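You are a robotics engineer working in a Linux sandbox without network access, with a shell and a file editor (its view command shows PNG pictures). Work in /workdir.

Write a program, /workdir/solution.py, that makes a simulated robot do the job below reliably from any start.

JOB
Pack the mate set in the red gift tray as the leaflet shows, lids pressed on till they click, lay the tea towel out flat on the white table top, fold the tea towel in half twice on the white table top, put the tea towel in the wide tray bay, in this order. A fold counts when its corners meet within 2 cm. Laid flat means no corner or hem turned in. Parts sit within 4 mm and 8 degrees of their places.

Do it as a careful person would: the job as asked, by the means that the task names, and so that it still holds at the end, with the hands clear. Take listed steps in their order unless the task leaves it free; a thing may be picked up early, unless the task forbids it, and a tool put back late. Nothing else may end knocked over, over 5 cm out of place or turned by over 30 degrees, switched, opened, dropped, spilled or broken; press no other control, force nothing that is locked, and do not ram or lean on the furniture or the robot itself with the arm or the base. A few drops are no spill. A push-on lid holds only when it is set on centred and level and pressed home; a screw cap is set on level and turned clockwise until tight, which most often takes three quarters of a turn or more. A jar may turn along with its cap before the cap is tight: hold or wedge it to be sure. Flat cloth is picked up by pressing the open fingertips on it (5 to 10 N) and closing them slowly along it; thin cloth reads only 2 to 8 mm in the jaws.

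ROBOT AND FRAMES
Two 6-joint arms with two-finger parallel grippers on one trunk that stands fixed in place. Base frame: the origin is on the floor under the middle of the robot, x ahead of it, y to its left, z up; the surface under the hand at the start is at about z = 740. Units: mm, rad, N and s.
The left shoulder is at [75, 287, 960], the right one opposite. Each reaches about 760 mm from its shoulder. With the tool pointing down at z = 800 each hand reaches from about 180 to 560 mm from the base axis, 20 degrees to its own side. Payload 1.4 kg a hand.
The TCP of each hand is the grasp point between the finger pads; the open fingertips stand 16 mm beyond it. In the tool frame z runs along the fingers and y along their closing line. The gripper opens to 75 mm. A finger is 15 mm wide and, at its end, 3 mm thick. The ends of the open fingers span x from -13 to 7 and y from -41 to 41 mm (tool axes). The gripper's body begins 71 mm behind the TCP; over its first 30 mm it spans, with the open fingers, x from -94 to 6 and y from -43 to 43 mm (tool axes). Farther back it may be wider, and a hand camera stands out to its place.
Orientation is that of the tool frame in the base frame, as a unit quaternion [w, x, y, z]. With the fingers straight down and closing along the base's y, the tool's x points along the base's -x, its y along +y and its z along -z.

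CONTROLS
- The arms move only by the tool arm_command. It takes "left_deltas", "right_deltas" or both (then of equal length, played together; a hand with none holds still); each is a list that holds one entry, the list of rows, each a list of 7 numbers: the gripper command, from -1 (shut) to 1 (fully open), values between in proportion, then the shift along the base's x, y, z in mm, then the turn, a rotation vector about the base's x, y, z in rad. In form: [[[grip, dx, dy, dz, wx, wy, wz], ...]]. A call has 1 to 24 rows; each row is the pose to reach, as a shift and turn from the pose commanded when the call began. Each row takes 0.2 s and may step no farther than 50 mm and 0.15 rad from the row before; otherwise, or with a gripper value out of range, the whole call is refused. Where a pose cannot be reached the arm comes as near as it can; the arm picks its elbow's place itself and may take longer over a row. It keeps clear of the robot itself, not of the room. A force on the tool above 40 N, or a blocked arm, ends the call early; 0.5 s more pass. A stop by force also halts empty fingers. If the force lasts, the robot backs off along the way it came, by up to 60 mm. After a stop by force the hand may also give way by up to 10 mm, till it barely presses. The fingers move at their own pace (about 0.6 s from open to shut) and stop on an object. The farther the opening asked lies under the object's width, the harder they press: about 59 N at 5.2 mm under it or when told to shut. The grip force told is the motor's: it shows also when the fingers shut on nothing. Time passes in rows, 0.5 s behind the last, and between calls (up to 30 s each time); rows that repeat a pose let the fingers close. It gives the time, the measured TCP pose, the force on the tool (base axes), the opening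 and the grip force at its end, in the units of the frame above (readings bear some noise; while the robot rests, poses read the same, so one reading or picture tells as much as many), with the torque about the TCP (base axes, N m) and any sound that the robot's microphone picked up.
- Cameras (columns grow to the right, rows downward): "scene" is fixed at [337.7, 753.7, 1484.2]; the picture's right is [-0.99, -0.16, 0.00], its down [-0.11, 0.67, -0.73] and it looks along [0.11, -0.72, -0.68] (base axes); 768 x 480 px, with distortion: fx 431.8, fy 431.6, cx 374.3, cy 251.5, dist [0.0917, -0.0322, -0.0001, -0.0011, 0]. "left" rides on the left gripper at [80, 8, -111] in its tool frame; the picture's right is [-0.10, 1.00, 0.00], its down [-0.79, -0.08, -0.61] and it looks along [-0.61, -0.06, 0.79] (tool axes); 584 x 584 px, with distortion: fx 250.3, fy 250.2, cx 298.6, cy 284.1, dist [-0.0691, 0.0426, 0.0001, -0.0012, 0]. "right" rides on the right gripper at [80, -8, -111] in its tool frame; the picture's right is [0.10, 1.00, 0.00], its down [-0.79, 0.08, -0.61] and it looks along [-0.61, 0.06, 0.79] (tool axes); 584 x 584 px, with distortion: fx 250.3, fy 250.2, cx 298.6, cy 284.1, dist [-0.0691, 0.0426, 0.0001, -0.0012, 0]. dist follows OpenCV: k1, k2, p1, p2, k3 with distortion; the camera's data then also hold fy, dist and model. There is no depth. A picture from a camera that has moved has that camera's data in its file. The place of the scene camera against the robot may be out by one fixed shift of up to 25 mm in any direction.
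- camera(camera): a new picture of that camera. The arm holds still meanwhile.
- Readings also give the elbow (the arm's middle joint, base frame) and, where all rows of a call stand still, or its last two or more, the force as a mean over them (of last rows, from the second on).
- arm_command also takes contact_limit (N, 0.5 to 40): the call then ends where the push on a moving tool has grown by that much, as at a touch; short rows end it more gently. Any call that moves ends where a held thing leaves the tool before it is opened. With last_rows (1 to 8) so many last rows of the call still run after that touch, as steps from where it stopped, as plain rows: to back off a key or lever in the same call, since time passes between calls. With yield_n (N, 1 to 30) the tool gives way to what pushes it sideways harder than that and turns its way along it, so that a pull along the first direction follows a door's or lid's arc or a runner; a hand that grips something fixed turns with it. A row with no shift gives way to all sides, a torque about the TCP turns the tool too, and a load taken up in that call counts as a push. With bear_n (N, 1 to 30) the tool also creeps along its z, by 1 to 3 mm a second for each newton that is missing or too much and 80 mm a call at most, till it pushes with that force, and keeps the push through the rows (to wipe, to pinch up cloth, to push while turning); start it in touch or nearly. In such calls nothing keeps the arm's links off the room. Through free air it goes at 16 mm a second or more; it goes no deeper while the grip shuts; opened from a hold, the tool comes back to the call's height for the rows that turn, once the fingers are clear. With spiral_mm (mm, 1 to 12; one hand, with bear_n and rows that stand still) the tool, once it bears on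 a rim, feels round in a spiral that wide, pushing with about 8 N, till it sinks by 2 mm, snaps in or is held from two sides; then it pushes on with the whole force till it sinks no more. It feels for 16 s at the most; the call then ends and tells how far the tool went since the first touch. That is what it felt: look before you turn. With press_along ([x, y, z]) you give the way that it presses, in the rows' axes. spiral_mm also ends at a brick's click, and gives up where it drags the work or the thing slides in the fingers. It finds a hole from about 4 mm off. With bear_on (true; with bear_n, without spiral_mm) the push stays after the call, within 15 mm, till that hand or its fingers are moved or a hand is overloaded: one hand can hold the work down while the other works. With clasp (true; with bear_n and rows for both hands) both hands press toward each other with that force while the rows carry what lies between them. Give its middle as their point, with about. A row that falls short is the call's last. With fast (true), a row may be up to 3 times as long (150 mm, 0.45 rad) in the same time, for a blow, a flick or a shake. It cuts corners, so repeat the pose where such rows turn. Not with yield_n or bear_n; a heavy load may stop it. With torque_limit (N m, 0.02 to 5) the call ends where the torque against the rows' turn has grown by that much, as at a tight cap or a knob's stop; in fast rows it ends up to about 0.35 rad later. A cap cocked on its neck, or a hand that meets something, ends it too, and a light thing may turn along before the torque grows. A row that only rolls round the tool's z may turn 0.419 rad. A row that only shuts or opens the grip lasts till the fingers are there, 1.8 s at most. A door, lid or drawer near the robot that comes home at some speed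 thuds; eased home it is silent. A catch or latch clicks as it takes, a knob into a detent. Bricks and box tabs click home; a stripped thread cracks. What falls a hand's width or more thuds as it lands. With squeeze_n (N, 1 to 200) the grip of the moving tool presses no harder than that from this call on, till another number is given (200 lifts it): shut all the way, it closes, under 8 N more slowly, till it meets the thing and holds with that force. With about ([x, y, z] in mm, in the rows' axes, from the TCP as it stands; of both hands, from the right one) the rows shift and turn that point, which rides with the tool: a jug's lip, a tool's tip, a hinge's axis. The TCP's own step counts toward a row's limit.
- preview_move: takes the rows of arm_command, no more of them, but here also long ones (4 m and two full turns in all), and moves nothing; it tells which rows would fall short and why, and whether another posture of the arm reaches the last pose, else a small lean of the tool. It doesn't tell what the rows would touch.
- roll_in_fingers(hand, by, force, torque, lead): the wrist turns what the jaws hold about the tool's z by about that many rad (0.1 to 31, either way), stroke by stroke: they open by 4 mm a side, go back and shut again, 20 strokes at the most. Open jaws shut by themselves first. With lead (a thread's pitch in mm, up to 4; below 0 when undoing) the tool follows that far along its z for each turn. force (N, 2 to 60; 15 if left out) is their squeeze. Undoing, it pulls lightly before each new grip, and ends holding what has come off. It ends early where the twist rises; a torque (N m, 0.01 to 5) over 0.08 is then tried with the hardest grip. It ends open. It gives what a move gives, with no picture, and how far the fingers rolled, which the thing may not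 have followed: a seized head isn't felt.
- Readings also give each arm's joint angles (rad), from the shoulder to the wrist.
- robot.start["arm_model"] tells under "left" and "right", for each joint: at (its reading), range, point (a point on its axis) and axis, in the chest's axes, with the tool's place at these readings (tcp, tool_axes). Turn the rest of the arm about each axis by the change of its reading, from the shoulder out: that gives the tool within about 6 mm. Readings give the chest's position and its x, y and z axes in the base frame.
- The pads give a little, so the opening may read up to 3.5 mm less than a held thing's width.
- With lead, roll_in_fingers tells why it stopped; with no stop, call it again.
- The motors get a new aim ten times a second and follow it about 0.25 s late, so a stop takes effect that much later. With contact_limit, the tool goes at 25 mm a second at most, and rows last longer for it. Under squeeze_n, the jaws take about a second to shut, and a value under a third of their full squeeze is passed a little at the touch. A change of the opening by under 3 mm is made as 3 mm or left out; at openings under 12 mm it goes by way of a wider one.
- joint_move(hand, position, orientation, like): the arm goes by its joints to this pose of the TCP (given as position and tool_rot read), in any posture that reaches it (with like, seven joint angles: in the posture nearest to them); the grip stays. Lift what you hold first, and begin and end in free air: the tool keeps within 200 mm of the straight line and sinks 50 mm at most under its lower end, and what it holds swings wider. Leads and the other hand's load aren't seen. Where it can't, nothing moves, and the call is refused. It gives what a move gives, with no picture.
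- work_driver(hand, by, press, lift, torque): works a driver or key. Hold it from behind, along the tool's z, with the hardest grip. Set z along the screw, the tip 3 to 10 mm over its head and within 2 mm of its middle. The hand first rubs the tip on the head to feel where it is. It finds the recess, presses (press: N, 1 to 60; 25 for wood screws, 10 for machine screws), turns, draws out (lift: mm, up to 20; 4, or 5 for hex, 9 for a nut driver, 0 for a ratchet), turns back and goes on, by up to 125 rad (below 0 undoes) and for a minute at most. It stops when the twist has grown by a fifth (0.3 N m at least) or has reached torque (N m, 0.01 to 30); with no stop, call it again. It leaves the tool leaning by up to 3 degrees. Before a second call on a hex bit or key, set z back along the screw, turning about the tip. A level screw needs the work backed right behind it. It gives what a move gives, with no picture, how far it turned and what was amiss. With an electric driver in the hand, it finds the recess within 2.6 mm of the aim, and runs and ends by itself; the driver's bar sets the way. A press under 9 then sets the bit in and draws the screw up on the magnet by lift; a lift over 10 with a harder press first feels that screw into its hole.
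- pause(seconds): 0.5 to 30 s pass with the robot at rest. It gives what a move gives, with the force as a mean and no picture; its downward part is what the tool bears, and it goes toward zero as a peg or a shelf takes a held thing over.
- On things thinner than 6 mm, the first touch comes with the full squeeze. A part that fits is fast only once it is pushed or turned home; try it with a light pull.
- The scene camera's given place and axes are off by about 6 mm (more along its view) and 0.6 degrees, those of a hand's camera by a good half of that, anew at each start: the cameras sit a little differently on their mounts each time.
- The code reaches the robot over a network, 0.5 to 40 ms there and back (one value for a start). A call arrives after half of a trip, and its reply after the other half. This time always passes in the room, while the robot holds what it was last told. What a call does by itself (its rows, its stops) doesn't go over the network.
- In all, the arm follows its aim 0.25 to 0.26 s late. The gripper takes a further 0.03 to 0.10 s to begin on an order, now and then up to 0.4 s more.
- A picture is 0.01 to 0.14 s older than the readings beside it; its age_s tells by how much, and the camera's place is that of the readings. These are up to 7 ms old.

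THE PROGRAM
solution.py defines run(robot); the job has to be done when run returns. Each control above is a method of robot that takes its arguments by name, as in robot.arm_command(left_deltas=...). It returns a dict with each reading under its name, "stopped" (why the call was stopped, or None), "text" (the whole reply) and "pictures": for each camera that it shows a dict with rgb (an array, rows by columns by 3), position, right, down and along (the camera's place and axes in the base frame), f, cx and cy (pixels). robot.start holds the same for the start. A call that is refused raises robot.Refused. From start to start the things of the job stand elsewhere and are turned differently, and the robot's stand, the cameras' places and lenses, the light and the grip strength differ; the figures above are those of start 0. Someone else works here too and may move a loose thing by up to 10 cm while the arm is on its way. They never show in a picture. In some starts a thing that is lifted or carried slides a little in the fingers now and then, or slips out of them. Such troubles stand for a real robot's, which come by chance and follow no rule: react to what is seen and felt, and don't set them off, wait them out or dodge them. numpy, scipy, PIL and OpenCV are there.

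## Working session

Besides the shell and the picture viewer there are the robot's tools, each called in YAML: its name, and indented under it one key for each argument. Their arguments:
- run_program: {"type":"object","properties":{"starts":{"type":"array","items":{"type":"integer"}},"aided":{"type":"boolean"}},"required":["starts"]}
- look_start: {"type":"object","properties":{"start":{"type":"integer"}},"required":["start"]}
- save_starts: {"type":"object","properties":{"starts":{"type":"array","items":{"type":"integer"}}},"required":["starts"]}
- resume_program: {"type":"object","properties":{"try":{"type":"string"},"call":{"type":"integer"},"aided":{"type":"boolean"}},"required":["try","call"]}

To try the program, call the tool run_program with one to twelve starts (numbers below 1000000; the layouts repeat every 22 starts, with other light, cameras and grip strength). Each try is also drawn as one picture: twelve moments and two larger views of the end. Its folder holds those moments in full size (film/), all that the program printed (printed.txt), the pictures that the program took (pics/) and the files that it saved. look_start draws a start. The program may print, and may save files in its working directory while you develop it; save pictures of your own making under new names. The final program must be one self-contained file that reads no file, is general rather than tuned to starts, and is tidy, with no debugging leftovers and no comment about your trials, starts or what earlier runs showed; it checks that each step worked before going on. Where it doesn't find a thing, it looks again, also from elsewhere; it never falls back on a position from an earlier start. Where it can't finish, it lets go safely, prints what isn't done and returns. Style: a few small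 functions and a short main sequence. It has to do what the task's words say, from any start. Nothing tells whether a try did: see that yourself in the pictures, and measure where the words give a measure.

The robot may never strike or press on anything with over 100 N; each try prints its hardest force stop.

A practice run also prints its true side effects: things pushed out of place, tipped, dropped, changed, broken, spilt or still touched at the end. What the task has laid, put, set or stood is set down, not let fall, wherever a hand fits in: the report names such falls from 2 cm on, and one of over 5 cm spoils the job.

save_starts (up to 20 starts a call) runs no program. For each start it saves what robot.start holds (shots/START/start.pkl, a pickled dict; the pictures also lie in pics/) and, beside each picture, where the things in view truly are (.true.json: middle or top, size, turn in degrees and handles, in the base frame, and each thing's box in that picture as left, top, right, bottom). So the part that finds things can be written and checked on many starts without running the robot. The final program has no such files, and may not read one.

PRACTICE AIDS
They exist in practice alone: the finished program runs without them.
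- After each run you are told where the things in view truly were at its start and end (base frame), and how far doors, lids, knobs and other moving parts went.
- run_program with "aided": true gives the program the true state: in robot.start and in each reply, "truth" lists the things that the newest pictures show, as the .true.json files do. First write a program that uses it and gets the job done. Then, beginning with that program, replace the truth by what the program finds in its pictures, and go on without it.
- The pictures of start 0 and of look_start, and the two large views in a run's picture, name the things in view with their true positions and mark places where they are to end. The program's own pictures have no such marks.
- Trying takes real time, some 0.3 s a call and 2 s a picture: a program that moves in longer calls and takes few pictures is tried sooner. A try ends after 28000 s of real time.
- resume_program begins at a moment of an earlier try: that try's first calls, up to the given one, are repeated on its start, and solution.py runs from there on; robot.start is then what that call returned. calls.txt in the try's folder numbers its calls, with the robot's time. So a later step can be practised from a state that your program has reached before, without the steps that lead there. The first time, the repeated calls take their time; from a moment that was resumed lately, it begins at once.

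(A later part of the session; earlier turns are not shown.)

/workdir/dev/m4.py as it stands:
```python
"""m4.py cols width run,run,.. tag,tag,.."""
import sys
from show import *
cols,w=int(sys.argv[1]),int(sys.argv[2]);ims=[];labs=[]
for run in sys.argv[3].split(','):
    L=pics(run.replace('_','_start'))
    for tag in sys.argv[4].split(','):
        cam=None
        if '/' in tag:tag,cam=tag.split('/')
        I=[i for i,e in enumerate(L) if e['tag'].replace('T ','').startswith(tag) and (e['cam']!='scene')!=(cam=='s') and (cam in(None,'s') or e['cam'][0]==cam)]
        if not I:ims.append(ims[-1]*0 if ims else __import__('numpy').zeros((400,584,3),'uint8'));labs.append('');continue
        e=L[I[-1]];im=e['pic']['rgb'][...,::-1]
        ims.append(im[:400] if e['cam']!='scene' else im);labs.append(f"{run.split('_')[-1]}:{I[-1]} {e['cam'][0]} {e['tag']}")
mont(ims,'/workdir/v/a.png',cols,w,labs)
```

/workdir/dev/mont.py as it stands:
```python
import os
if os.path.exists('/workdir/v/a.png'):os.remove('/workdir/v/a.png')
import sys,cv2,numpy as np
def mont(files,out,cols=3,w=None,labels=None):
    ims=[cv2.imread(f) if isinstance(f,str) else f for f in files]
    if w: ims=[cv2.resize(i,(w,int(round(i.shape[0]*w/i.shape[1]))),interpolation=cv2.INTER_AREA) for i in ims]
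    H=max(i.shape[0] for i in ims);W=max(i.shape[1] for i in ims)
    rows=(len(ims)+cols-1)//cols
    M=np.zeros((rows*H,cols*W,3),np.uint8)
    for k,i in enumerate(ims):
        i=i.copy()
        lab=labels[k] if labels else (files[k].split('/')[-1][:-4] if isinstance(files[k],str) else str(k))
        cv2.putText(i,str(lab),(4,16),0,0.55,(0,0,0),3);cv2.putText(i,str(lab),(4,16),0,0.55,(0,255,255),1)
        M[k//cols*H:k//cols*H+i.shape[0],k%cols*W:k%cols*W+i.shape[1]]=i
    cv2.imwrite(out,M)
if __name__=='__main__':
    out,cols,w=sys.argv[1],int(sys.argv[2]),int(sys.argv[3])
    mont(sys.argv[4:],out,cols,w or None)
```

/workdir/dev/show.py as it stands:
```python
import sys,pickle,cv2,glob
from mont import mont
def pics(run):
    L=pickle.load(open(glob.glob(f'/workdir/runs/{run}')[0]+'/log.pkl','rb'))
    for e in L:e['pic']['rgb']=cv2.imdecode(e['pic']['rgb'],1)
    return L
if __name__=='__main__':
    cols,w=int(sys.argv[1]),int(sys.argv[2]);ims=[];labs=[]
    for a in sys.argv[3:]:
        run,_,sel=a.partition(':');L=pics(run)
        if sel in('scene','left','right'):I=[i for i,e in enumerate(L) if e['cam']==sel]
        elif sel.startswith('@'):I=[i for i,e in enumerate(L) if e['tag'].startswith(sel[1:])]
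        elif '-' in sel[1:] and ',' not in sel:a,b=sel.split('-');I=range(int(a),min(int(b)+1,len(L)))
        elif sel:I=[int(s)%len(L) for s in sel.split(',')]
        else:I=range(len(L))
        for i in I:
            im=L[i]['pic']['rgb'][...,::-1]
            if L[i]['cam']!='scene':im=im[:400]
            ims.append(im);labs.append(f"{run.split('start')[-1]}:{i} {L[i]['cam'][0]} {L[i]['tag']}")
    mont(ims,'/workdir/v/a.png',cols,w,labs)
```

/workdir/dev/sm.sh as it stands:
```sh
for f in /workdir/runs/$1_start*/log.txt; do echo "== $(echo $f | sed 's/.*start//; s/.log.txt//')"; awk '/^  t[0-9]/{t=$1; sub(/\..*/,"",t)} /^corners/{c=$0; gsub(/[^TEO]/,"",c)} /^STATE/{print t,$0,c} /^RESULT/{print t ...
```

```bash
cd /workdir/dev; PYTHONPATH=. python3 m4.py 4 480 057_88,057_89,057_99,057_90 "fold1 check"; cat ../src/towel.py
```

```text
# ---------------------------------------------------------------- seeing the towel

TOWEL = np.array([460.0, 345.0])
CLOTH = TABLE + 2
GREEN, CREAM = (-1, 2, -1), (3, 4, -6)
STRIPES = (18.6, 34.6), (46.0, 53.0)
FIRST_DOT, DOT_RADII = np.array([101.5, 48, 0]), np.array([8.2, 15.8, 0])
TURNED, EARED, OPEN = range(3)
Corner = namedtuple("Corner", "point frame openness")  # its x runs along the long edge and its y along the short one


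def greens(view):
    mask = (view.tint(GREEN) > 0.42) & (view.g - view.r > -0.03) & (view.g - view.b > 0.12) & (view.g > -1.9)
    return cv2.medianBlur(np.uint8(mask), 3) & view.free


def green_points(view):
    """Points of the towel's stripes and dots, as they lie on the table."""
    pixels = pixels_of(greens(view))
    points = view.ground(pixels, CLOTH) if len(pixels) else np.zeros((0, 3))
    points = points[(np.abs(points[:, :2] - [390, 100]) < [270, 560]).all(1)]
    if len(points) < 30:
        return points[:0]
    points = points[::1 + len(points) // 1000]
    groups = fclusterdata(points, 85, "distance")
    return points[groups == np.bincount(groups).argmax()]


def stripe_end(view, near, outward, reach):
    """The outer end of the largest piece of stripe near a point, and the direction along it from there; or None."""
    mask = greens(view)
    pixels = pixels_of(mask)
    if len(pixels):
        mask[tuple(pixels[length(view.ground(pixels, CLOTH) - near) > reach].T[::-1])] = 0
    pixels = pixels_of(largest_patch(mask))
    if len(pixels) < 200:
        return None
    points = view.ground(pixels, CLOTH + 8)
    apart = length(points - points[(points @ outward).argmax()])
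    last, piece = points[apart < 24], points[apart < 60]
    inward = np.linalg.eigh(np.cov(piece.T))[1][:, 2]
    inward *= np.sign(inward @ (piece.mean(0) - last.mean(0)) + 1e-9)
    return last.mean(0) + inward * np.percentile((last - last.mean(0)) @ inward, 3), inward


def corner_outline(view, eye):
    curves = [FIRST_DOT + circle(0, 1, 0, 340, 16) * DOT_RADII]
    for low, high in STRIPES:
        curves += [line([low, 95, 0], [low, 32, 0], 9), line([high, 32, 0], [high, 95, 0], 9)]
    layer = view.tint(GREEN)
    return [(points if eye[2] > 0 else points[::-1], layer) for points in curves]


def dots_in(view):
    """The middle of each dot in the picture, with the heading of its short axis."""
    count, labels = cv2.connectedComponents(greens(view))
    for label in range(1, count):
        points = view.ground(pixels_of(labels == label), CLOTH)
        if len(points) > 15:
            sizes, axes = np.linalg.eigh(np.cov(points[:, :2].T))
            if np.all(np.abs(2 * np.sqrt(np.abs(sizes)) - DOT_RADII[:2]) < [4, 6]):
                yield points.mean(0), heading(axes[:, 0])


def patch(view, layer, pose, xs, ys):
    """A layer of the picture on a millimetre grid that spans these x and y of a pose's own frame."""
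    grid = np.stack(np.meshgrid(np.arange(*xs), np.arange(*ys), [0], indexing="ij"), -1)[:, :, 0]
    return sample(layer, view.project(placed(pose, grid)))


def openness(view, pose):
    """TURNED if the wide stripe ends short of the corner's hem, EARED if the table shows where its tip should be."""
    x, y = np.argwhere(patch(view, greens(view), pose, (0, 40), (-25, 65))).T - [[0], [25]]
    end = np.percentile([*y[(x > 17) & (x < 36)], 65], 3)
    if end > 15 or y.max() < 45:
        return TURNED
    tip, cream = joined(pose, ([np.percentile(x[y > end + 19], 3) - 19, end - 1, 0], np.eye(3))), view.tint(CREAM)
    table = np.median([*patch(view, cream, tip, (-14, -6), (-12, 25)).flat, *patch(view, cream, tip, (-14, 14), (-14, -6)).flat])
    cloth = np.percentile(patch(view, cream, tip, (58, 70), (4, 30)), 70)
    SCORE.append(round((patch(view, cream, tip, (3, 11), (4, 12)).mean() - table) / (cloth - table), 2))  #D
    return OPEN if patch(view, cream, tip, (3, 11), (4, 12)).mean() - table > 0.3 * (cloth - table) else EARED


def corners_in(view):
    """The corners that the picture shows, found by their stripes and their first dot."""
    green, found = greens(view), []
    stripe = line([26.6, 35, 0], [26.6, 90, 0], 8)
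    beyond = np.array([[x, y, 0] for x in range(6, 47, 5) for y in (-32, -39)])

    def covered(pose, points, mask=green):
        return sample(mask, view.project(placed(pose, points)), 0).mean()

    for (middle, yaw), swing, flip in product(dots_in(view), (0, 180), (0, np.pi)):
        frame = about(2, np.radians(yaw + swing)) @ about(0, flip)
        guess = middle - frame @ FIRST_DOT, frame
        if covered(guess, stripe) > 0.3 and covered(guess, beyond) < 0.5:
            scale = 250 / length(guess[0] - view.eye[0])
            pose, share = fit([view], corner_outline, guess, [6, 6, 4, 3, 3, 5], (round(9 * scale), round(1 + 3 * scale), 2))
            if share > 0.68 and covered(pose, stripe) > 0.7 and covered(pose, beyond, view.free - green) > 0.9:
                frame = about(2, np.radians(heading(pose[1][:, 0]))) @ about(0, np.pi * (pose[1][2, 2] < 0))
                pose = view.ground(view.project(pose[0]), CLOTH + 2)[0], frame
                found.append(Corner(*pose, openness(view, pose)))
    return found


def corner_under(view, top):
    """Where the corner under this one lies, as told by what shows of the lower layer and by the width of the fold."""
    y = np.argwhere(patch(view, greens(view), top, (-15, 65), (-50, 225)))[:, 1] - 50
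    rim, crease = np.percentile(y, [0.4, 99.6])
    cream = patch(view, view.tint(CREAM), top, (-45, 6), (12, 40)).mean(1)
    table, cloth = np.median(cream[:15]), np.percentile(patch(view, view.tint(CREAM), top, (60, 75), (10, 70)), 60)
    beyond = 1.3 * (ramp((cream[10:] - table) / max(cloth - table, 0.1), 0.25, 0.55).sum() - 6)
    say('under', round(beyond, 1), rim, crease)  #D
    return placed(top, [-max(beyond, 0), rim if rim < -3 else max(2 * crease - TOWEL[1], 0), 0])


def corner_near(corners, point, reach):
    """The corner nearest to a point, or None if there is none within reach."""
    apart = [length((corner.point - point)[:2]) for corner in corners]
    return corners[np.argmin(apart)] if corners and min(apart) < reach else None


def table_edge(view, near, reach):
    """The y of the table's left edge abreast of a point, looked for within reach of it."""
    steps, best = np.arange(-reach, reach + 1.0), []
    x, y = np.meshgrid(np.arange(-150, 151, 5.0), steps, indexing="ij")
    plain = view.free & (1 - cv2.dilate(greens(view), np.ones((7, 7))))
    for slope in np.linspace(-0.04, 0.04, 9):
        pixels = view.project(at(near, TABLE) + np.dstack([x, y + slope * x, 0 * x]))
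        light, free = sample(view.g + view.b, pixels), sample(plain, pixels, 0)
        fall = (np.clip(light[:, :-6] - light[:, 6:], -0.3, 0.6) * free[:, :-6] * free[:, 6:]).sum(0)
        fall = np.convolve(fall, [1, 2, 3, 2, 1], "same")
        best.append((fall.max(), near[1] + steps[fall.argmax() + 3]))
    return max(best)[1]


def patches(view, height):
    """The green patches of a picture, largest first, as points at this height."""
    _, labels, stats, _ = cv2.connectedComponentsWithStats(greens(view), connectivity=4)
    return [view.ground(pixels_of(labels == label), height) for label in 1 + np.argsort(-stats[1:, 4]) if stats[label, 4] > 15]


def end_near(view, guess, height):
    """An end of the folded towel, as its wide stripe shows it: the middle of its hem, with x pointing inward. Or None."""
    for points in patches(view, height):
        along = np.linalg.eigh(np.cov(points.T))[1][:, 2]
        inward = np.cross(along, UP) * np.sign(np.cross(along, UP) @ guess[1][:, 0])
        low, high = np.percentile((points - points.mean(0)) @ along, [0.3, 99.7])
        hem = at(points.mean(0) + along * (low + high) / 2 - inward * np.mean(STRIPES[0]), CLOTH)
        if high - low > 110 and length((hem - guess[0])[:2]) < 120 and inward @ guess[1][:, 0] > 0.5:
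            say('RESULT end', hem, round(heading(inward)), 'width', round(high - low), 'prior', guess[0][:2], round(heading(guess[1][:, 0])))  #D
            return hem, about(2, np.radians(heading(inward)))
    say('RESULT end None')  #D
    return None


def lower_hem(view, tip, side):
    """The x of the lower layer's hem, whose stripe shows on the outer side of the fingertips; or None."""
    points = view.ground(pixels_of(greens(view)), CLOTH) - tip
    points = points[(np.abs(points[:, 0] - 30) < 90) & (np.abs(points[:, 1] * side - 24) < 26)]
    return tip[0] + ahead if len(points) > 40 and (ahead := np.percentile(points[:, 0], 99)) > 5 else NoneTraceback (most recent call last):
  File "/workdir/dev/m4.py", line 3, in <module>
    from show import *
  File "/workdir/dev/show.py", line 1, in <module>
    import sys,pickle,cv2,glob
ModuleNotFoundError: No module named 'cv2'
```

View /workdir/v/a.png

```text
The path /workdir/v/a.png does not exist. Please provide a valid path.
```

```bash
cd /workdir/dev; cat > m5.py <<'E'
"""m5.py cols width run,run tag  : all pictures with the tag"""
import sys
from show import *
cols,w=int(sys.argv[1]),int(sys.argv[2]);ims=[];labs=[]
for run in sys.argv[3].split(','):
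    L=pics(run.replace('_','_start'))
    for i,e in enumerate(L):
        if any(e['tag'].replace('T ','').startswith(t) for t in sys.argv[4].split(',')) and e['cam']!='scene':
            ims.append(e['pic']['rgb'][:400,:,::-1]);labs.append(f"{run.split('_')[-1]}:{i} {e['cam'][0]} {e['tag']}")
mont(ims,'/workdir/v/a.png',cols,w,labs)
E
python3 m5.py 4 480 057_88,057_89,057_99,057_90 "fold1 aim,fold1 check"
```

```text
(no output)
```

View /workdir/v/a.png

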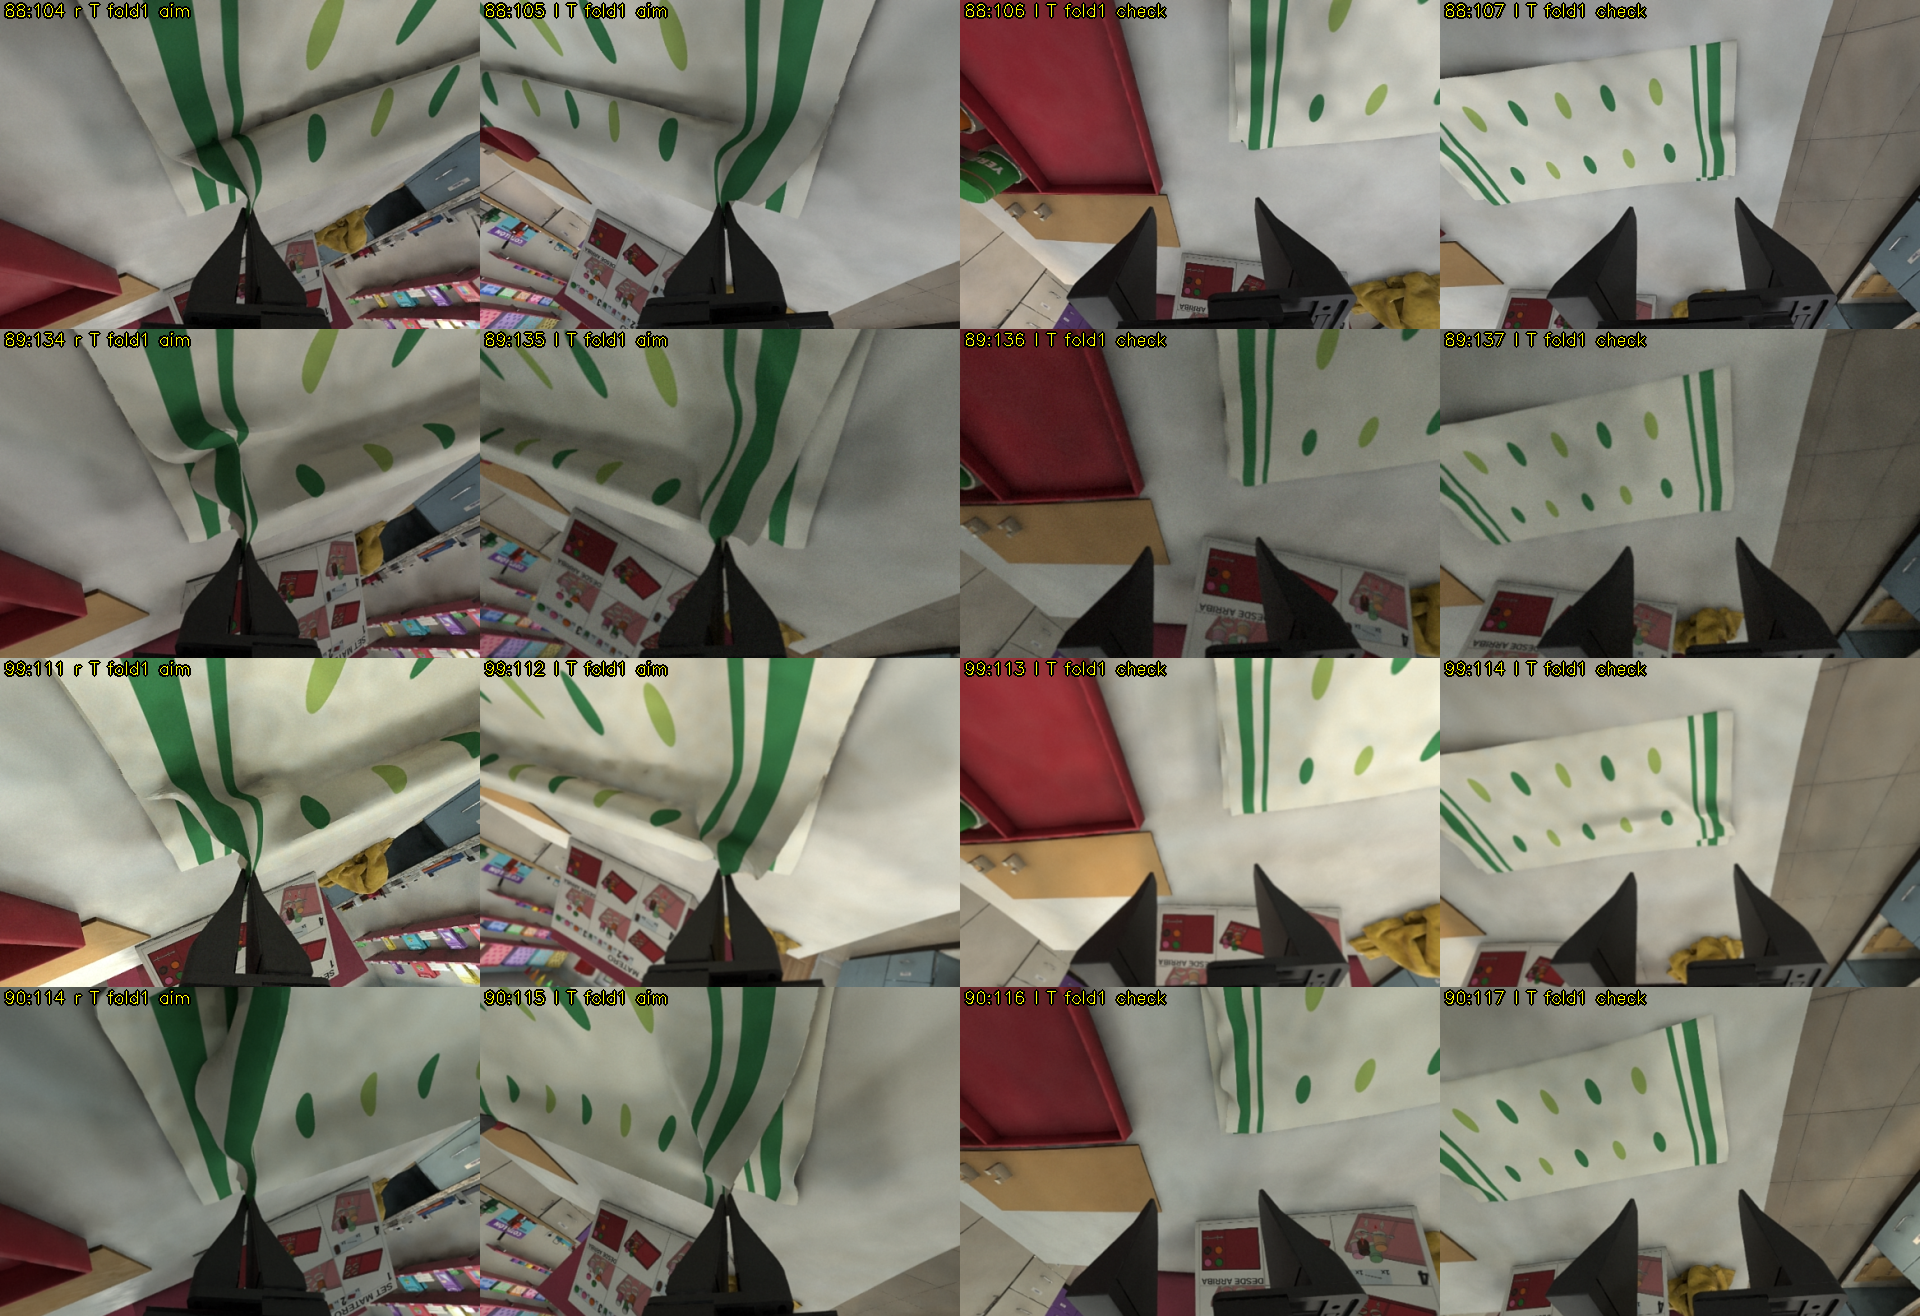

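```bash
cd /workdir; cat src/hands.py
```

```text
# ---------------------------------------------------------------- handling cloth

CORNER_GRIP = np.array([29.0, 12.0, 0.0])


def yaw_of(frame):
    return wrap(heading(frame[:, 1]) - 90)


def pinch_pose(arm, point, yaw, leeway=10):
    """The point, or else the nearest that can be reached, with a steep frame near this yaw that has level fingertips."""
    best = np.clip((point[0] - 480) / 4, 0, 16) * np.cos(np.radians(yaw))
    options = sorted(product(range(-leeway, leeway + 1, 10), range(-36, 61, 4)), key=lambda pair: abs(pair[0]) + abs(pair[1] - best))
    for shift in range(0, 80, 8):
        spot = np.maximum(point + shift * unit(at([390, point[1]], point[2]) - point), [205, -1000, 0])
        for swing, tilt in options:
            poses = [tip_at(at(spot, TABLE + z), facing(yaw + swing, tilt)) for z in (0, 60)]
            if all(arm.reaches(*pose, 0.04) and off_base(pose) > 0 for pose in poses):
                return spot, poses[0][1]
    raise Trouble(f"the {arm.name} hand cannot reach the towel")


def reachable(arm, point, frame):
    """The hand's pose with its fingertips at a point; it leans away from the frame only as reach demands."""
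    return tip_at(point, arm.leaned(*tip_at(point, frame)))


def sweep(paths, frames, step=30.0, within=12.0):
    """Takes the fingertips of one or both hands along these points."""
    travel({arm: [reachable(arm, np.maximum(point, [195, -1000, 0]), frames[arm]) for point in points]
            for arm, points in paths.items()}, step, within)


def towel_view(bench, arm, point, frame):
    """A picture from this pose of the open hand, without the packed half of the tray."""
    arm.gap = 75
    move(arm, point, arm.leaned(point, frame), step=45, within=25)
    view = View(arm)
    view.hide(placed(bench.tray, [(x, y, z) for x in (-150, 150) for y in (-212, -40) for z in (0, 100)]))
    return view


def look_down(bench, arm, point, frame, height):
    """A close picture of a place on the table, from a hand that stands much as it will when it grips there."""
    return towel_view(bench, arm, np.clip(at(point, CLOTH) - frame @ [35, 0, height], [205, -1000, 0], [500, 1000, 1200]), frame)


def hover(spots, heights):
    return {arm: [tip_at(at(point, TABLE + z), frame) for z in heights] for arm, (point, frame) in spots.items()}


def has_cloth(*arms):
    return all(arm.gap < 9 and 0.7 < arm.opening < 22 and arm.grip > 1.5 for arm in arms)


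def close_on(spots, push=7):
    """Closes the fingertips along the cloth that they press on, and lifts a little. Tells whether they hold it."""
    def rows(heights):
        return {arm: [tip_at(at(point, floor[arm] + z), frame) for z in heights] for arm, (point, frame) in spots.items()}

    floor, start = {arm: tips(arm)[2] for arm in spots}, max(arm.gap for arm in spots)
    say('floor', [round(float(z - TABLE), 1) for z in floor.values()])  #D
    for _ in range(8):
        gap = np.clip(max(arm.opening for arm in spots) - 4, 0, start)
        gaps = np.r_[np.linspace(gap, 0, 3 + int(gap / 5)), 0, 0, 0, 0]
        if not play(rows(0 * gaps), {arm: np.where(gaps > 12, gaps, 0) for arm in spots}, push)["stopped"]:
            break
    play(rows([0, 0, 6, 12, 12]), pushes=[3, 0, 0, 0, 0])
    say('held', [(arm.opening, arm.grip) for arm in spots])  #D
    return has_cloth(*spots)


def pinch(arm, spot, gap, push):
    """Comes down on a spot, a point and a frame, with the fingers this far open, and pinches the cloth."""
    arm.gap = gap
    travel(hover({arm: spot}, [110, 25]), 40, 4)
    play(hover({arm: spot}, [16, 8, 3, 2, 2, 2]), pushes=[0, 0, 0, 2, 4, 5])
    return close_on({arm: spot}, push)


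def pinch_corner(arm, corner, gap):
    """Pinches a corner. The fingers come from within and open there, so that they first lay over what stands up."""
    def rows(way):
        return {arm: [tip_at(at(point + corner[1] @ [x, y, 0], TABLE + z), frame) for x, y, z in way]}

    point, frame = pinch_pose(arm, placed(corner, CORNER_GRIP), heading(-corner[1][:, 0] * arm.side) - 90, 90)
    say('take_end', arm.name, True, point, 0, round(yaw_of(frame)), gap)  #D
    arm.gap = 13
    travel(rows([(22, 55, 75), (22, 52, 20)]), 40, 5)
    way = [(21, 38, 16), (20, 24, 14), (18, 10, 13), (16, 0, 12), (11, 0, 12), (5, 0, 12), *[(0, 0, z) for z in (12, 12, 7, 3, 2, 2, 2)]]
    play(rows(way), {arm: [13] * 4 + [22, 32] + [gap] * 7}, [0] * 10 + [2, 4, 5])
    return close_on({arm: (point, frame)})


def raise_hands(arms):
    """Draws the hands up from the table, round the robot's base plate."""
    sweep({arm: [np.maximum(tips(arm) + z * UP, [x, -1000, 0]) for x, z in ((215, 35), (262, 70), (280, 130))] for arm in arms},
          {arm: arm.frame for arm in arms}, 25, 40)


def release(bench, *arms):
    """Lays what the hands hold on the free part of the table, opens them and draws them up out of the cloth."""
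    if high := [arm for arm in arms if arm.gap < 9 and tips(arm)[2] > TABLE + 45]:
        places = {arm: np.clip(tips(arm), [0, bench.tray_edge + 45, TABLE + 90], [500, bench.tray_edge + 600, 2000]) for arm in high}
        sweep({arm: [place, at(place, TABLE + 20)] for arm, place in places.items()}, {arm: facing(yaw_of(arm.frame)) for arm in high})
    if low := [arm for arm in arms if tips(arm)[2] < TABLE + 110]:
        fingers({arm: max(50, arm.gap) for arm in low})
        raise_hands(low)


def smooth_out(outward, start=12, end=56):
    """Opens the fingers along the cloth, each hand in its direction: the inner finger stays and the outer one draws the cloth flat."""
    spots = {arm: (tips(arm) - arm.gap / 2 * outward[arm] * (arm.gap > 9), arm.frame) for arm in outward}
    play(hover({arm: (tips(arm), arm.frame) for arm in outward}, (5, 2, 2, 2)), pushes=[0, 1, 2, 2])
    gaps = np.linspace(start, end, 6)
    play({arm: [tip_at(at(point + outward[arm] * gap / 2, tips(arm)[2]), frame) for gap in gaps] for arm, (point, frame) in spots.items()},
         {arm: gaps for arm in outward}, 2)
    ease(*outward)
    return spots


def stroke(spots, outward):
    """Lifts the fingers, sets the inner one on its spot again and smooths the cloth farther outward."""
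    travel(hover({arm: (tips(arm), arm.frame) for arm in spots}, [38]), 20, 20)
    for arm in spots:
        arm.gap = 24
    travel(hover({arm: (point + 12 * outward[arm], frame) for arm, (point, frame) in spots.items()}, (38, 38, 30)), 25, 3)
    smooth_out(outward, 24, 66)


def sideways(arms):
    return {arm: unit(at(arm.frame[:, 1], 0)) * arm.side for arm in arms}


def sweep_open(arm, corner, insets, height=9):
    """Sweeps a corner that is turned in open along its diagonal, and smooths it outward from each of these insets."""
    outward = -unit(corner[1] @ [1, 1, 0])
    for inset in insets:
        spots = [pinch_pose(arm, corner[0] - outward * back, wrap(heading(outward) - 90, 180), 20) for back in (inset + 45, inset)]
        arm.gap = 13
        travel({arm: [tip_at(at(spots[k][0], TABLE + z), spots[1][1]) for k, z in ((0, 70), (0, height + 3), (1, height))]}, 22, 6)
        smooth_out({arm: unit(at(arm.frame[:, 1], 0)) * np.sign(arm.frame[:, 1] @ outward)}, 13, 72)
        move(arm, arm.point + 45 * UP, step=20, within=30)
    raise_hands([arm])


# ---------------------------------------------------------------- taking hold of the towel

HANG_WAY = (0, 480), (0, 600), (0, 600), (0, 600), (110, 575), (150, 470), (200, 400), (270, 330), (350, 260), (430, 200), (430, 200)


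def take_corner(bench, arm, end, outward):
    """Pinches the corner, or else the end of the stripe, at one end of a long edge. Returns the yaw for holding it, or None."""
    for attempt in range(3):
        view = look_down(bench, arm, end - 25 * outward, pinch_pose(arm, end - 15 * outward, 0, 90)[1], 140)
        corner = corner_near(corners_in(view), end, 60)
        if not corner or corner.frame[:, 0] @ outward > -0.2 or corner.openness == TURNED:
            break
        if pinch_corner(arm, joined(corner, (np.array([2, 5, 0]) * attempt, np.eye(3))), 44 + 5 * attempt):
            return wrap(yaw_of(arm.frame) - heading(-corner.frame[:, 0] * arm.side) + 90)
        release(bench, arm)
    return take_stripe(bench, arm, end, unit(outward * [2.5, 1, 0]), reach=90)


def find_stripe_end(bench, arm, near, outward, yaw, reach):
    """The end of a stripe, at its height as two pictures tell it, and the direction along it; or None."""
    rays, heights = [], CLOTH + np.arange(0, 50, 2.0)[:, None]
    for _ in range(4):
        view = look_down(bench, arm, near + 15 * outward + 60 * len(rays) * np.cross(outward, UP), facing(yaw), 140)
        if not (found := stripe_end(view, near, outward, reach)):
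            return None
        if length((found[0] - near)[:2]) < 40:
            rays.append(view.ground(view.project(found[0]), heights))
        near = found[0]
        if len(rays) == 2:
            near = rays[0][length(rays[0] - rays[1]).argmin()]
            break
    say('stripe_end', near, found[1], len(rays))  #D
    return near, found[1]


def take_stripe(bench, arm, near, outward, yaw=0, inset=13, aside=4, gap=42, push=7, reach=200):
    """Pinches the hem at the end of a stripe. Returns the yaw for holding it, or None."""
    for attempt in range(4):
        if found := find_stripe_end(bench, arm, near, outward, yaw, reach):
            near, inward = found
            aligned = heading(inward * (-1 if outward[0] > 0.5 else 1))
            point = near + (inset + 6 * attempt - 0.3 * (near[2] - CLOTH)) * inward + (aside + 6 * attempt) * toward(aligned - 90 * arm.side)
            spot = pinch_pose(arm, at(np.maximum(point, [0, bench.tray_edge + 40, 0]), CLOTH), aligned, 90)
            say('take_end', arm.name, False, spot[0], 0, round(yaw_of(spot[1])), gap)  #D
            if pinch(arm, spot, gap, push):
                return float(np.clip(wrap(yaw_of(arm.frame) - aligned), -60, 60))
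            release(bench, arm)
    return None


def trailing_end(bench, arm, point, outward):
    """The green point that lies farthest out in a direction, as seen from above a place; or None."""
    TAG[0] = 'T drag'  #D
    green = green_points(look_down(bench, arm, point, facing(0), 220))
    TAG[0] = 'T end'  #D
    green = green[green[:, 1] > bench.tray_edge + 10]
    return green[(green @ outward).argmax()] if len(green) else None


def take_heap(bench, green):
    """Draws a heap open by the end of its top stripe and takes the two corners that this lays bare. Returns the yaws for holding it."""
    left, right, y = bench.left, bench.right, bench.right_edge + 45
    near = min(green[list(np.unravel_index(cdist(green, green).argmax(), (len(green),) * 2))], key=lambda end: end[0])
    frames = {left: facing(0), right: facing(10, 10)}
    if take_stripe(bench, right, green.mean(0) + [20, -80, 0], toward(-80), yaw=70, inset=30, aside=0, gap=48, push=10) is None:
        return {right: None}
    start = tips(right)
    sweep({right: [start + [0, -20, 25], at(start + [10, -70, 0], TABLE + 150), [380, near[1] - 190, TABLE + 230],
                   [390, near[1] - 270, TABLE + 150], [390, near[1] - 320, TABLE + 70]]}, frames)
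    end = trailing_end(bench, left, near + [30, -60, 0], toward(135))
    if end is None or end[1] < max(tips(right)[1] + 230, bench.tray_edge + 60):
        park(left)
        sweep({right: [at(tips(right), TABLE + 260), [340, y + 230, TABLE + 260], [320, y + 90, TABLE + 100], [300, y, TABLE + 20]]}, frames)
        release(bench, right)
        park(right)
        end = trailing_end(bench, left, [290, y + 150, 0], toward(135))
    if end is None or take_stripe(bench, left, end, toward(190)) is None:
        return {right: None}
    raise_hands([left, right])
    if has_cloth(right):
        sweep({right: [[380, y, TABLE + 150], [355, y, TABLE + 60], [345, y, TABLE + 20]],
               left: [[370, y + 330, TABLE + 170], *[[345, y + 350, TABLE + 170]] * 2]}, frames)
        release(bench, right)
    sweep({left: [[335, y + 440, TABLE + 120]]}, frames)
    end = trailing_end(bench, right, [330, y + 50, 0], toward(205))
    return {left: 0, right: None if end is None else take_stripe(bench, right, end, toward(185))}


def hand_over(bench, holder, taker):
    """Lets the towel hang free from one hand and draws it down to that hand's side. The other pinches the corner that hung lowest."""
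    y, outward = bench.tray_edge + 210 - 120 * holder.side, toward(90 * taker.side)
    park(taker)
    raise_hands([holder])
    points = [at(tips(holder), TABLE + 380), *(np.array([320, y + holder.side * out, TABLE + z]) for out, z in HANG_WAY)]
    poses = [reachable(holder, point, facing(holder.bearing(point), (point[2] - TABLE) / 6)) for point in points]
    travel({holder: poses[:5]}, 30, 40)
    play({holder: poses[5:]}, fast=True)
    scene('drawn')  #D
    end = trailing_end(bench, taker, [320, y + 60 * holder.side, 0], outward) if has_cloth(holder) else None
    return None if end is None else take_stripe(bench, taker, end, outward, reach=80)


def take_diagonal(bench, corners, green):
    """Takes the towel, however it lies, by two opposite corners. Returns the yaws for holding it."""
    left, right, yaw = bench.left, bench.right, None
    within = [corner for corner in corners if length(corner.point - right.foot) < 600 and corner.point[1] > bench.tray_edge + 30]
    if green[:, 1].max() < bench.tray_edge + 70:
        point = green[length(green - placed(bench.tray, BAY + [100, 55, 0])).argmin()]
        yaw = 0 if pinch(right, pinch_pose(right, point, 0), 50, 10) else None
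    elif within:
        yaw = take_corner(bench, right, within[0].point, -within[0].frame[:, 0])
    elif take_stripe(bench, left, green[green[:, 1].argmax()], toward(90), reach=120) is not None:
        yaw = hand_over(bench, left, right)
        release(bench, left)
    return {right: yaw, left: None if yaw is None or hand_over(bench, right, left) is None else 0}


def take_edge(bench, ends):
    """Takes the towel by the right and the left end of an edge, each a point and a way outward. Returns the yaws for holding it."""
    left, right = bench.left, bench.right
    park(left)
    if (yaw := take_corner(bench, right, *ends[0])) is None:
        return {right: None}
    offset = at(tips(right) - ends[1][0], 0)
    if offset[1] > -250:  # the right hand makes room for the left
        x = ends[1][0][0] + np.sign(offset[0]) * min(abs(offset[0]), np.sqrt(max(offset @ offset - 290 ** 2, 0)))
        raise_hands([right])
        sweep({right: [[np.clip(x, 290, 480), ends[1][0][1] - 290, TABLE + 90]]}, {right: right.frame})
    return {right: yaw, left: take_corner(bench, left, *ends[1])}


def take_free_corner(bench):
    """The towel lies doubled along its diagonal. The left hand changes over to the right hand's neighbour along the long edge."""
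    release(bench, bench.left)
    end = trailing_end(bench, bench.left, [430, tips(bench.right)[1] + 340, 0], toward(38))
    return None if end is None else take_corner(bench, bench.left, end, toward(15))


# ---------------------------------------------------------------- laying the towel out

DIAGONAL = 440.0  # hands that can draw farther apart than this hold opposite corners
LANDING = (326, 350), (232, 318), (218, 215), (180, 170), (128, 143), (86, 105), (55, 85), (35, 58), (20, 40), (5, 21), (0, 10)


def stretch(bench, frames, start):
    """Draws the raised hands apart until the towel is taut. Returns the y of each hand, or None after a slip."""
    left, right = bench.left, bench.right
    span = length(tips(left) - tips(right))
    for wanted in np.arange(np.clip(span - 25, 270, 560), 580, 20):
        sweep({right: [[400, start, 960]], left: [[400, start + wanted, 960]]}, frames, within=40)
        span = tips(left)[1] - tips(right)[1]
        say('stretch', round(wanted), round(span))  #D
        if not has_cloth(left, right):
            return None
        if 9 < wanted - span < 40:
            break
    return {right: start, left: start + span - 6}


def lay_out(bench, yaws, edge):
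    """Lets the towel hang from both hands and lays it down so quickly that its hem trails as it lands.

    The held edge ends as the near or the far one; a diagonal always as the near one. Returns the hands' span, or 0 after a slip."""
    def points(way):
        return {arm: [np.array([x, y, TABLE + z]) for x, z in way] for arm, y in sides.items()}

    frames = {arm: facing(yaw, 16 * (edge == "far") * np.cos(np.radians(yaw))) for arm, yaw in yaws.items()}
    raise_hands(frames)
    if not (sides := stretch(bench, frames, bench.right_edge + 45)):
        return 0
    span = sides[bench.left] - sides[bench.right]
    way = [(537 - distance if edge == "far" and span < DIAGONAL else 218 + distance, height * (1 if span < DIAGONAL else 0.8)) for distance, height in LANDING]
    sweep(points([(380, 375), (way[0][0], 375), *[way[0]] * 4]), frames, 20)
    play({arm: [reachable(arm, point, frames[arm]) for point in path] for arm, path in points(way[1:-2]).items()}, fast=True)
    sweep(points(way[-2:]), {arm: pinch_pose(arm, at([way[-1][0], sides[arm]], CLOTH), yaw)[1] for arm, yaw in yaws.items()}, 25)
    say('RESULT lay', edge, round(span)); scene('lay ' + edge)  #D
    if span < DIAGONAL and all(abs(yaw) < 35 for yaw in yaws.values()):
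        smooth_out(sideways(frames))
    return span


def overview(bench):
    """The corners and the green points of the towel, from four pictures of the left hand."""
    park(bench.right)
    seen, green, corners = [], [], []
    for x, y in ((280, 400), (390, 400), (370, 110), (270, 90)):
        view = towel_view(bench, bench.left, np.array([x, bench.right_edge + y, 1020]), facing(0, 6))
        seen += [(length(corner.point - view.eye[0]), corner) for corner in corners_in(view)]
        green.append(green_points(view))
    for _, corner in sorted(seen, key=lambda entry: entry[0]):
        corners += [] if corner_near(corners, corner.point, 40) else [corner]
    say('corners', [(c.point[:2].round(), 'TEO'[c.openness]) for c in corners])  #D
    if sum(map(len, green)) < 30:
        raise Trouble("the towel is not to be seen")
    return corners, np.vstack(green)


def look_closer(bench, place):
    """The corner at this pose as a close picture shows it, or None."""
    arm, other = (bench.left, bench.right)[::1 if place[1][1, 0] < 0 else -1]
    park(other)
    inside = placed(place, [30, 20, 0])
    TAG[0] = 'T closer'  #D
    return corner_near(corners_in(look_down(bench, arm, inside, pinch_pose(arm, inside, 0, 90)[1], 170)), place[0], 40)


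def flat_corners(bench, corners):
    """Near right, near left, far right and far left corner, if they lie as those of a flat towel; else None."""
    for first in corners:
        places = [joined(first, (at(TOWEL * [x, y], 0), about(1, x * np.pi) @ about(0, y * np.pi))) for y in (0, 1) for x in (0, 1)]
        four = [corner_near(corners, point, 70) for point, _ in places]
        if four.count(None) < 2 and abs(first.frame[1, 0]) > 0.95:
            four = [corner or look_closer(bench, place) for corner, place in zip(four, places)]
            say('RESULT four', [c and 'TEO'[c.openness] for c in four], all(four) and pdist([c.point for c in four]) - pdist([p for p, _ in places]))  #D
            if all(four) and np.abs(pdist([corner.point for corner in four]) - pdist([point for point, _ in places])).max() < 21:
                return sorted(four, key=lambda corner: (corner.frame[0, 1] < 0, corner.frame[1, 0] < 0))
            break
    return None


def edge_ends(corners, green, edge):
    """The right and the left end of the near or the far edge, each with its outward direction."""
    outwards = [toward(side * (45 if edge == "far" else 135)) for side in (-1, 1)]
    points = np.vstack([green, *(corner.point for corner in corners)])
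    return [(points[(points @ outward).argmax()], outward) for outward in outwards]


def promise(corners, green, edge, laid):
    """How good an edge is to take the towel by: best with open corners, and not the one that was laid last."""
    (right, _), (left, _) = edge_ends(corners, green, edge)
    marks = [corner.openness if (corner := corner_near(corners, end, 55)) else EARED for end in (right, left)]
    return min(marks) - 1.2 * (laid[-1:] == [edge]) - laid[-2:].count(edge) / 2 - 9 * (left[1] - right[1] < 330)


def spread(bench, heaped):
    """Lifts and lays the towel until it lies flat. Returns its corners."""
    laid = []
    while True:
        TAG[0] = 'T overview'  #D
        corners, green = overview(bench)
        say('STATE', len(laid), corners_truth(), laid)  #D
        four = flat_corners(bench, corners)
        if four and min(corner.openness for corner in four) >= (EARED if len(laid) > 5 or bench.late else OPEN):
            say('FLAT', len(laid), corners_truth())  #D
            return four
        if bench.late:
            raise Trouble("the towel does not lie flat")
        TAG[0] = 'T end'  #D
        edge = max(("near", "far"), key=lambda edge: promise(corners, green, edge, laid))
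        say('RESULT plan', edge, promise(corners, green, edge, laid), bool(four))  #D
        if promise(corners, green, edge, laid) > -5 and (len(corners) > 1 or len(laid) % 4 < 3):
            yaws = take_edge(bench, edge_ends(corners, green, edge))
        else:
            park(bench.left)
            edge, yaws = "near", take_heap(bench, green) if heaped and not laid else take_diagonal(bench, corners, green)
        laid.append(edge)
        if None not in yaws.values() and lay_out(bench, yaws, edge) > DIAGONAL:
            laid[-1], yaws[bench.left] = "near", take_free_corner(bench)
            if None not in yaws.values():
                lay_out(bench, yaws, "near")
        release(bench, bench.right, bench.left)
```

```bash
cd /workdir; bash dev/sm.sh 057 | grep -E "^==|STATE|trouble|lay|promise|flat|best|hems" | cut -c1-120 | head -150
```

```text
== 88
t270 STATE 0 [-298,-484,-233,-240,-300,-270],[0,0,8,0],0.17,822.0 [] 
t373 lay near 380
t391 STATE 1 [7,-16,-33,0,4,3],[0,1,0,0],0.95,758.0 [near] OTO
t445 lay far 382
t463 STATE 2 [7,7,5,4,8,4],[2,1,0,0],0.99,747.0 [near,far] OOOO
t510 hems 448 415 [[388,345],[405,-24],[453,-74],[431,396]]
== 89
t258 STATE 0 [-318,-494,-235,-246,-321,-274],[0,0,18,0],0.16,825.0 [] 
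t353 lay near 387
t371 STATE 1 [-4,-28,-32,-68,-40,-9],[0,0,1,0],0.91,758.0 [near] OOO
t439 lay far 392
t458 STATE 2 [-46,-17,-4,-15,-32,0],[3,0,0,5],0.97,757.0 [near,far] OOEE
t513 lay near 378
t533 STATE 3 [-15,0,5,-32,-23,7],[0,0,0,4],0.97,758.0 [near,far,near] OOE
t588 lay far 397
t606 STATE 4 [-29,6,7,-12,-28,7],[0,0,0,6],0.99,756.0 [near,far,near,far] OOOE
t660 lay near 376
t679 STATE 5 [-19,5,6,-23,-27,5],[0,0,2,4],0.97,753.0 [near,far,near,far,near] OOE
t746 lay far 392
t765 STATE 6 [-25,-9,0,-10,-10,10],[0,0,3,4],0.99,755.0 [near,far,near,far,near,far] OOEE
t818 hems 453 412 [[389,407],[391,27],[452,-17],[421,455]]
== 90
t254 STATE 0 [-305,-491,-225,-236,-297,-269],[0,0,0,0],0.18,819.0 [] 
t371 lay near 377
t389 STATE 1 [-28,-16,1,-105,-72,2],[0,0,6,4],0.92,759.0 [near] OE
t459 lay far 397
t478 STATE 2 [-19,-10,4,-45,-28,4],[5,5,6,3],0.95,762.0 [near,far] OOE
t532 lay near 395
t550 STATE 3 [0,11,-18,-19,-27,8],[0,10,1,2],0.95,760.0 [near,far,near] OOO
t614 hems 467 410 [[381,407],[392,7],[471,-16],[406,448]]
== 91
t214 STATE 0 [-303,-491,-233,-245,-304,-273],[0,0,41,0],0.17,825.0 [] 
t305 lay near 379
t324 STATE 1 [-29,-79,-128,6,-49,-30],[3,1,0,0],0.88,788.0 [near] EOO
t378 lay far 347
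t396 STATE 2 [-3,-56,-122,4,-57,-43],[0,2,0,0],0.89,771.0 [near,far] OEO
t454 lay near 379
t473 STATE 3 [1,5,-16,-8,-29,-11],[0,2,1,0],0.97,753.0 [near,far,near] OO
t527 lay far 373
t546 STATE 4 [11,13,-13,5,-17,-10],[0,2,0,0],1.0,747.0 [near,far,near,far] OOO
t598 lay near 374
t618 STATE 5 [6,10,-14,-3,-25,-12],[0,2,0,0],0.97,754.0 [near,far,near,far,near] OOO
t675 lay far 374
t694 STATE 6 [10,8,-12,-12,-21,-8],[0,2,0,0],0.96,770.0 [near,far,near,far,near,far] EOOO
t752 hems 466 422 [[389,345],[402,-39],[473,-59],[414,399]]
== 92
t265 STATE 0 [-301,-477,-221,-237,-289,-250],[0,0,0,0],0.19,819.0 [] 
t359 lay near 378
t377 STATE 1 [7,-7,-15,-3,8,7],[0,5,2,2],0.96,753.0 [near] OOOO
t431 hems 450 449 [[382,446],[401,72],[450,26],[454,492]]
t501 trouble the folded towel is not where it should be
t509 STATE 0 [-458,-568,-240,-343,-478,-364],[11,4,0,4],0.26,758.0 [] OO
t604 lay near 354
t618 STATE 1 [-27,-134,-305,-245,-179,-46],[0,0,18,21],0.38,778.0 [near] OO
t683 lay far 534
t807 lay near 290
t826 STATE 2 [-242,-191,-63,-64,-223,-200],[18,1,1,47],0.59,788.0 [near,near] 
t826 trouble the towel does not lie flat
t826 NOT DONE the towel does not lie flat
== 93
t282 STATE 0 [-301,-482,-245,-239,-313,-277],[0,0,29,0],0.18,816.0 [] 
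t409 lay near 363
t428 STATE 1 [-130,-103,5,-153,-117,-2],[0,2,0,1],0.66,772.0 [near] O
t476 lay far 311
t494 STATE 2 [-123,-20,7,-10,-85,5],[0,1,0,1],0.88,766.0 [near,far] OO
t548 lay near 380
t566 STATE 3 [-9,6,-15,6,-14,6],[0,1,0,1],0.96,752.0 [near,far,near] OOO
t624 lay far 378
t643 STATE 4 [6,9,4,6,4,2],[0,0,0,0],0.99,747.0 [near,far,near,far] OOO
t702 hems 451 430 [[386,412],[406,15],[454,-18],[441,448]]
== 94
t277 STATE 0 [-309,-492,-226,-238,-302,-269],[0,0,15,0],0.18,819.0 [] T
t367 lay near 383
t385 STATE 1 [11,-51,-25,-49,-18,-41],[0,2,15,2],0.95,759.0 [near] OO
t460 lay far 398
t479 STATE 2 [7,-17,0,-13,5,-12],[0,2,0,3],0.99,763.0 [near,far] EOOO
t528 lay near 380
t547 STATE 3 [6,3,-45,-10,-33,-2],[0,2,0,0],0.94,762.0 [near,far,near] OO
t617 lay far 403
t636 STATE 4 [7,6,-9,2,0,4],[0,2,0,1],0.99,752.0 [near,far,near,far] OOOO
t710 hems 455 397 [[395,420],[405,19],[451,-16],[417,451]]
t790 trouble the folded towel is not where it should be
== 95
t263 STATE 0 [-308,-492,-198,-239,-276,-232],[0,0,8,1],0.19,820.0 [] 
t352 lay near 382
t371 STATE 1 [9,2,-10,2,3,3],[0,0,0,1],0.98,752.0 [near] OOO
t436 hems 453 411 [[401,444],[398,69],[458,48],[431,508]]
== 96
t262 STATE 0 [-316,-502,-218,-241,-302,-268],[0,0,21,0],0.17,824.0 [] 
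t418 lay near 203
t436 STATE 1 [-166,-215,-24,-38,-107,-201],[0,0,2,0],0.57,779.0 [near] 
t588 lay near 514
t652 lay near 349
t670 STATE 2 [-48,-108,-44,-109,-402,-289],[11,2,10,24],0.33,775.0 [near,near] OE
t690 STATE 3 [-48,-108,-44,-109,-402,-289],[11,2,10,24],0.33,775.0 [near,near,far] EE
t711 STATE 4 [-48,-108,-44,-109,-402,-289],[11,2,10,24],0.33,775.0 [near,near,far,near] EE
t731 STATE 5 [-48,-108,-44,-109,-402,-289],[11,2,10,24],0.33,775.0 [near,near,far,near,far] EE
t751 STATE 6 [-48,-108,-44,-109,-402,-289],[11,2,10,24],0.33,775.0 [near,near,far,near,far,near] OE
t771 STATE 7 [-48,-108,-44,-109,-402,-289],[11,2,10,24],0.33,775.0 [near,near,far,near,far,near,far] OE
t791 STATE 8 [-48,-108,-44,-109,-402,-289],[11,2,10,24],0.33,775.0 [near,near,far,near,far,near,far,near] OE
t791 trouble the towel does not lie flat
t791 NOT DONE the towel does not lie flat
== 97
t254 STATE 0 [-309,-481,-233,-228,-311,-282],[0,0,0,0],0.19,821.0 [] 
t348 lay near 381
t367 STATE 1 [6,-82,-72,-109,-43,-33],[0,2,6,0],0.84,760.0 [near] EOO
t416 lay far 395
t435 STATE 2 [-3,3,-42,-30,-80,-35],[0,0,1,1],0.97,758.0 [near,far] OTOE
t487 lay near 376
t505 STATE 3 [7,-11,-53,-46,-73,-36],[0,2,0,10],0.9,763.0 [near,far,near] OO
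t555 lay far 393
t574 STATE 4 [10,11,-39,2,-52,-29],[0,0,0,7],0.96,761.0 [near,far,near,far] OTOO
t623 lay far 395
t642 STATE 5 [5,4,-30,1,-43,-29],[2,3,0,7],0.99,754.0 [near,far,near,far,far] OTOO
t694 lay near 377
t712 STATE 6 [-1,4,-38,-7,-63,-36],[1,2,1,6],0.96,756.0 [near,far,near,far,far,near] OO
t758 lay far 394
t777 STATE 7 [8,9,-31,1,-48,-31],[0,3,0,7],0.99,754.0 [near,far,near,far,far,near,far] OTOO
t826 lay far 390
t845 STATE 8 [8,8,-30,1,-46,-30],[0,3,0,8],0.99,754.0 [near,far,near,far,far,near,far,far] OTOO
t845 trouble the towel does not lie flat
t845 NOT DONE the towel does not lie flat
== 98
t265 STATE 0 [-311,-484,-226,-237,-304,-258],[0,0,0,0],0.18,818.0 [] 
t366 lay near 385
t384 STATE 1 [3,6,-3,1,-8,-5],[0,2,1,3],0.97,754.0 [near] OOO
t438 hems 444 421 [[391,367],[408,-28],[449,-63],[432,393]]
t479 trouble the folded towel is not where it should be
t487 STATE 0 [-3,-122,-342,-346,-115,-2],[2,4,0,0],0.5,753.0 [] OOOO
t567 lay near 379
t585 STATE 1 [1,-114,-339,-344,-114,3],[0,4,0,0],0.48,768.0 [near] OOO
t641 lay far 385
t660 STATE 2 [8,8,-2,1,0,2],[0,1,1,3],1.0,748.0 [near,far] OOOO
t711 hems 445 403 [[395,359],[401,-35],[449,-57],[404,407]]
== 99
t288 STATE 0 [-302,-482,-203,-233,-275,-227],[0,0,14,0],0.19,820.0 [] 
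t381 lay near 376
t400 STATE 1 [-17,-54,-109,1,-25,4],[0,2,2,1],0.9,769.0 [near] OO
t457 lay far 387
t476 STATE 2 [5,-2,-5,5,9,4],[3,2,1,1],0.99,752.0 [near,far] OOOO
t532 hems 447 417 [[373,452],[408,74],[451,28],[432,498]]
```

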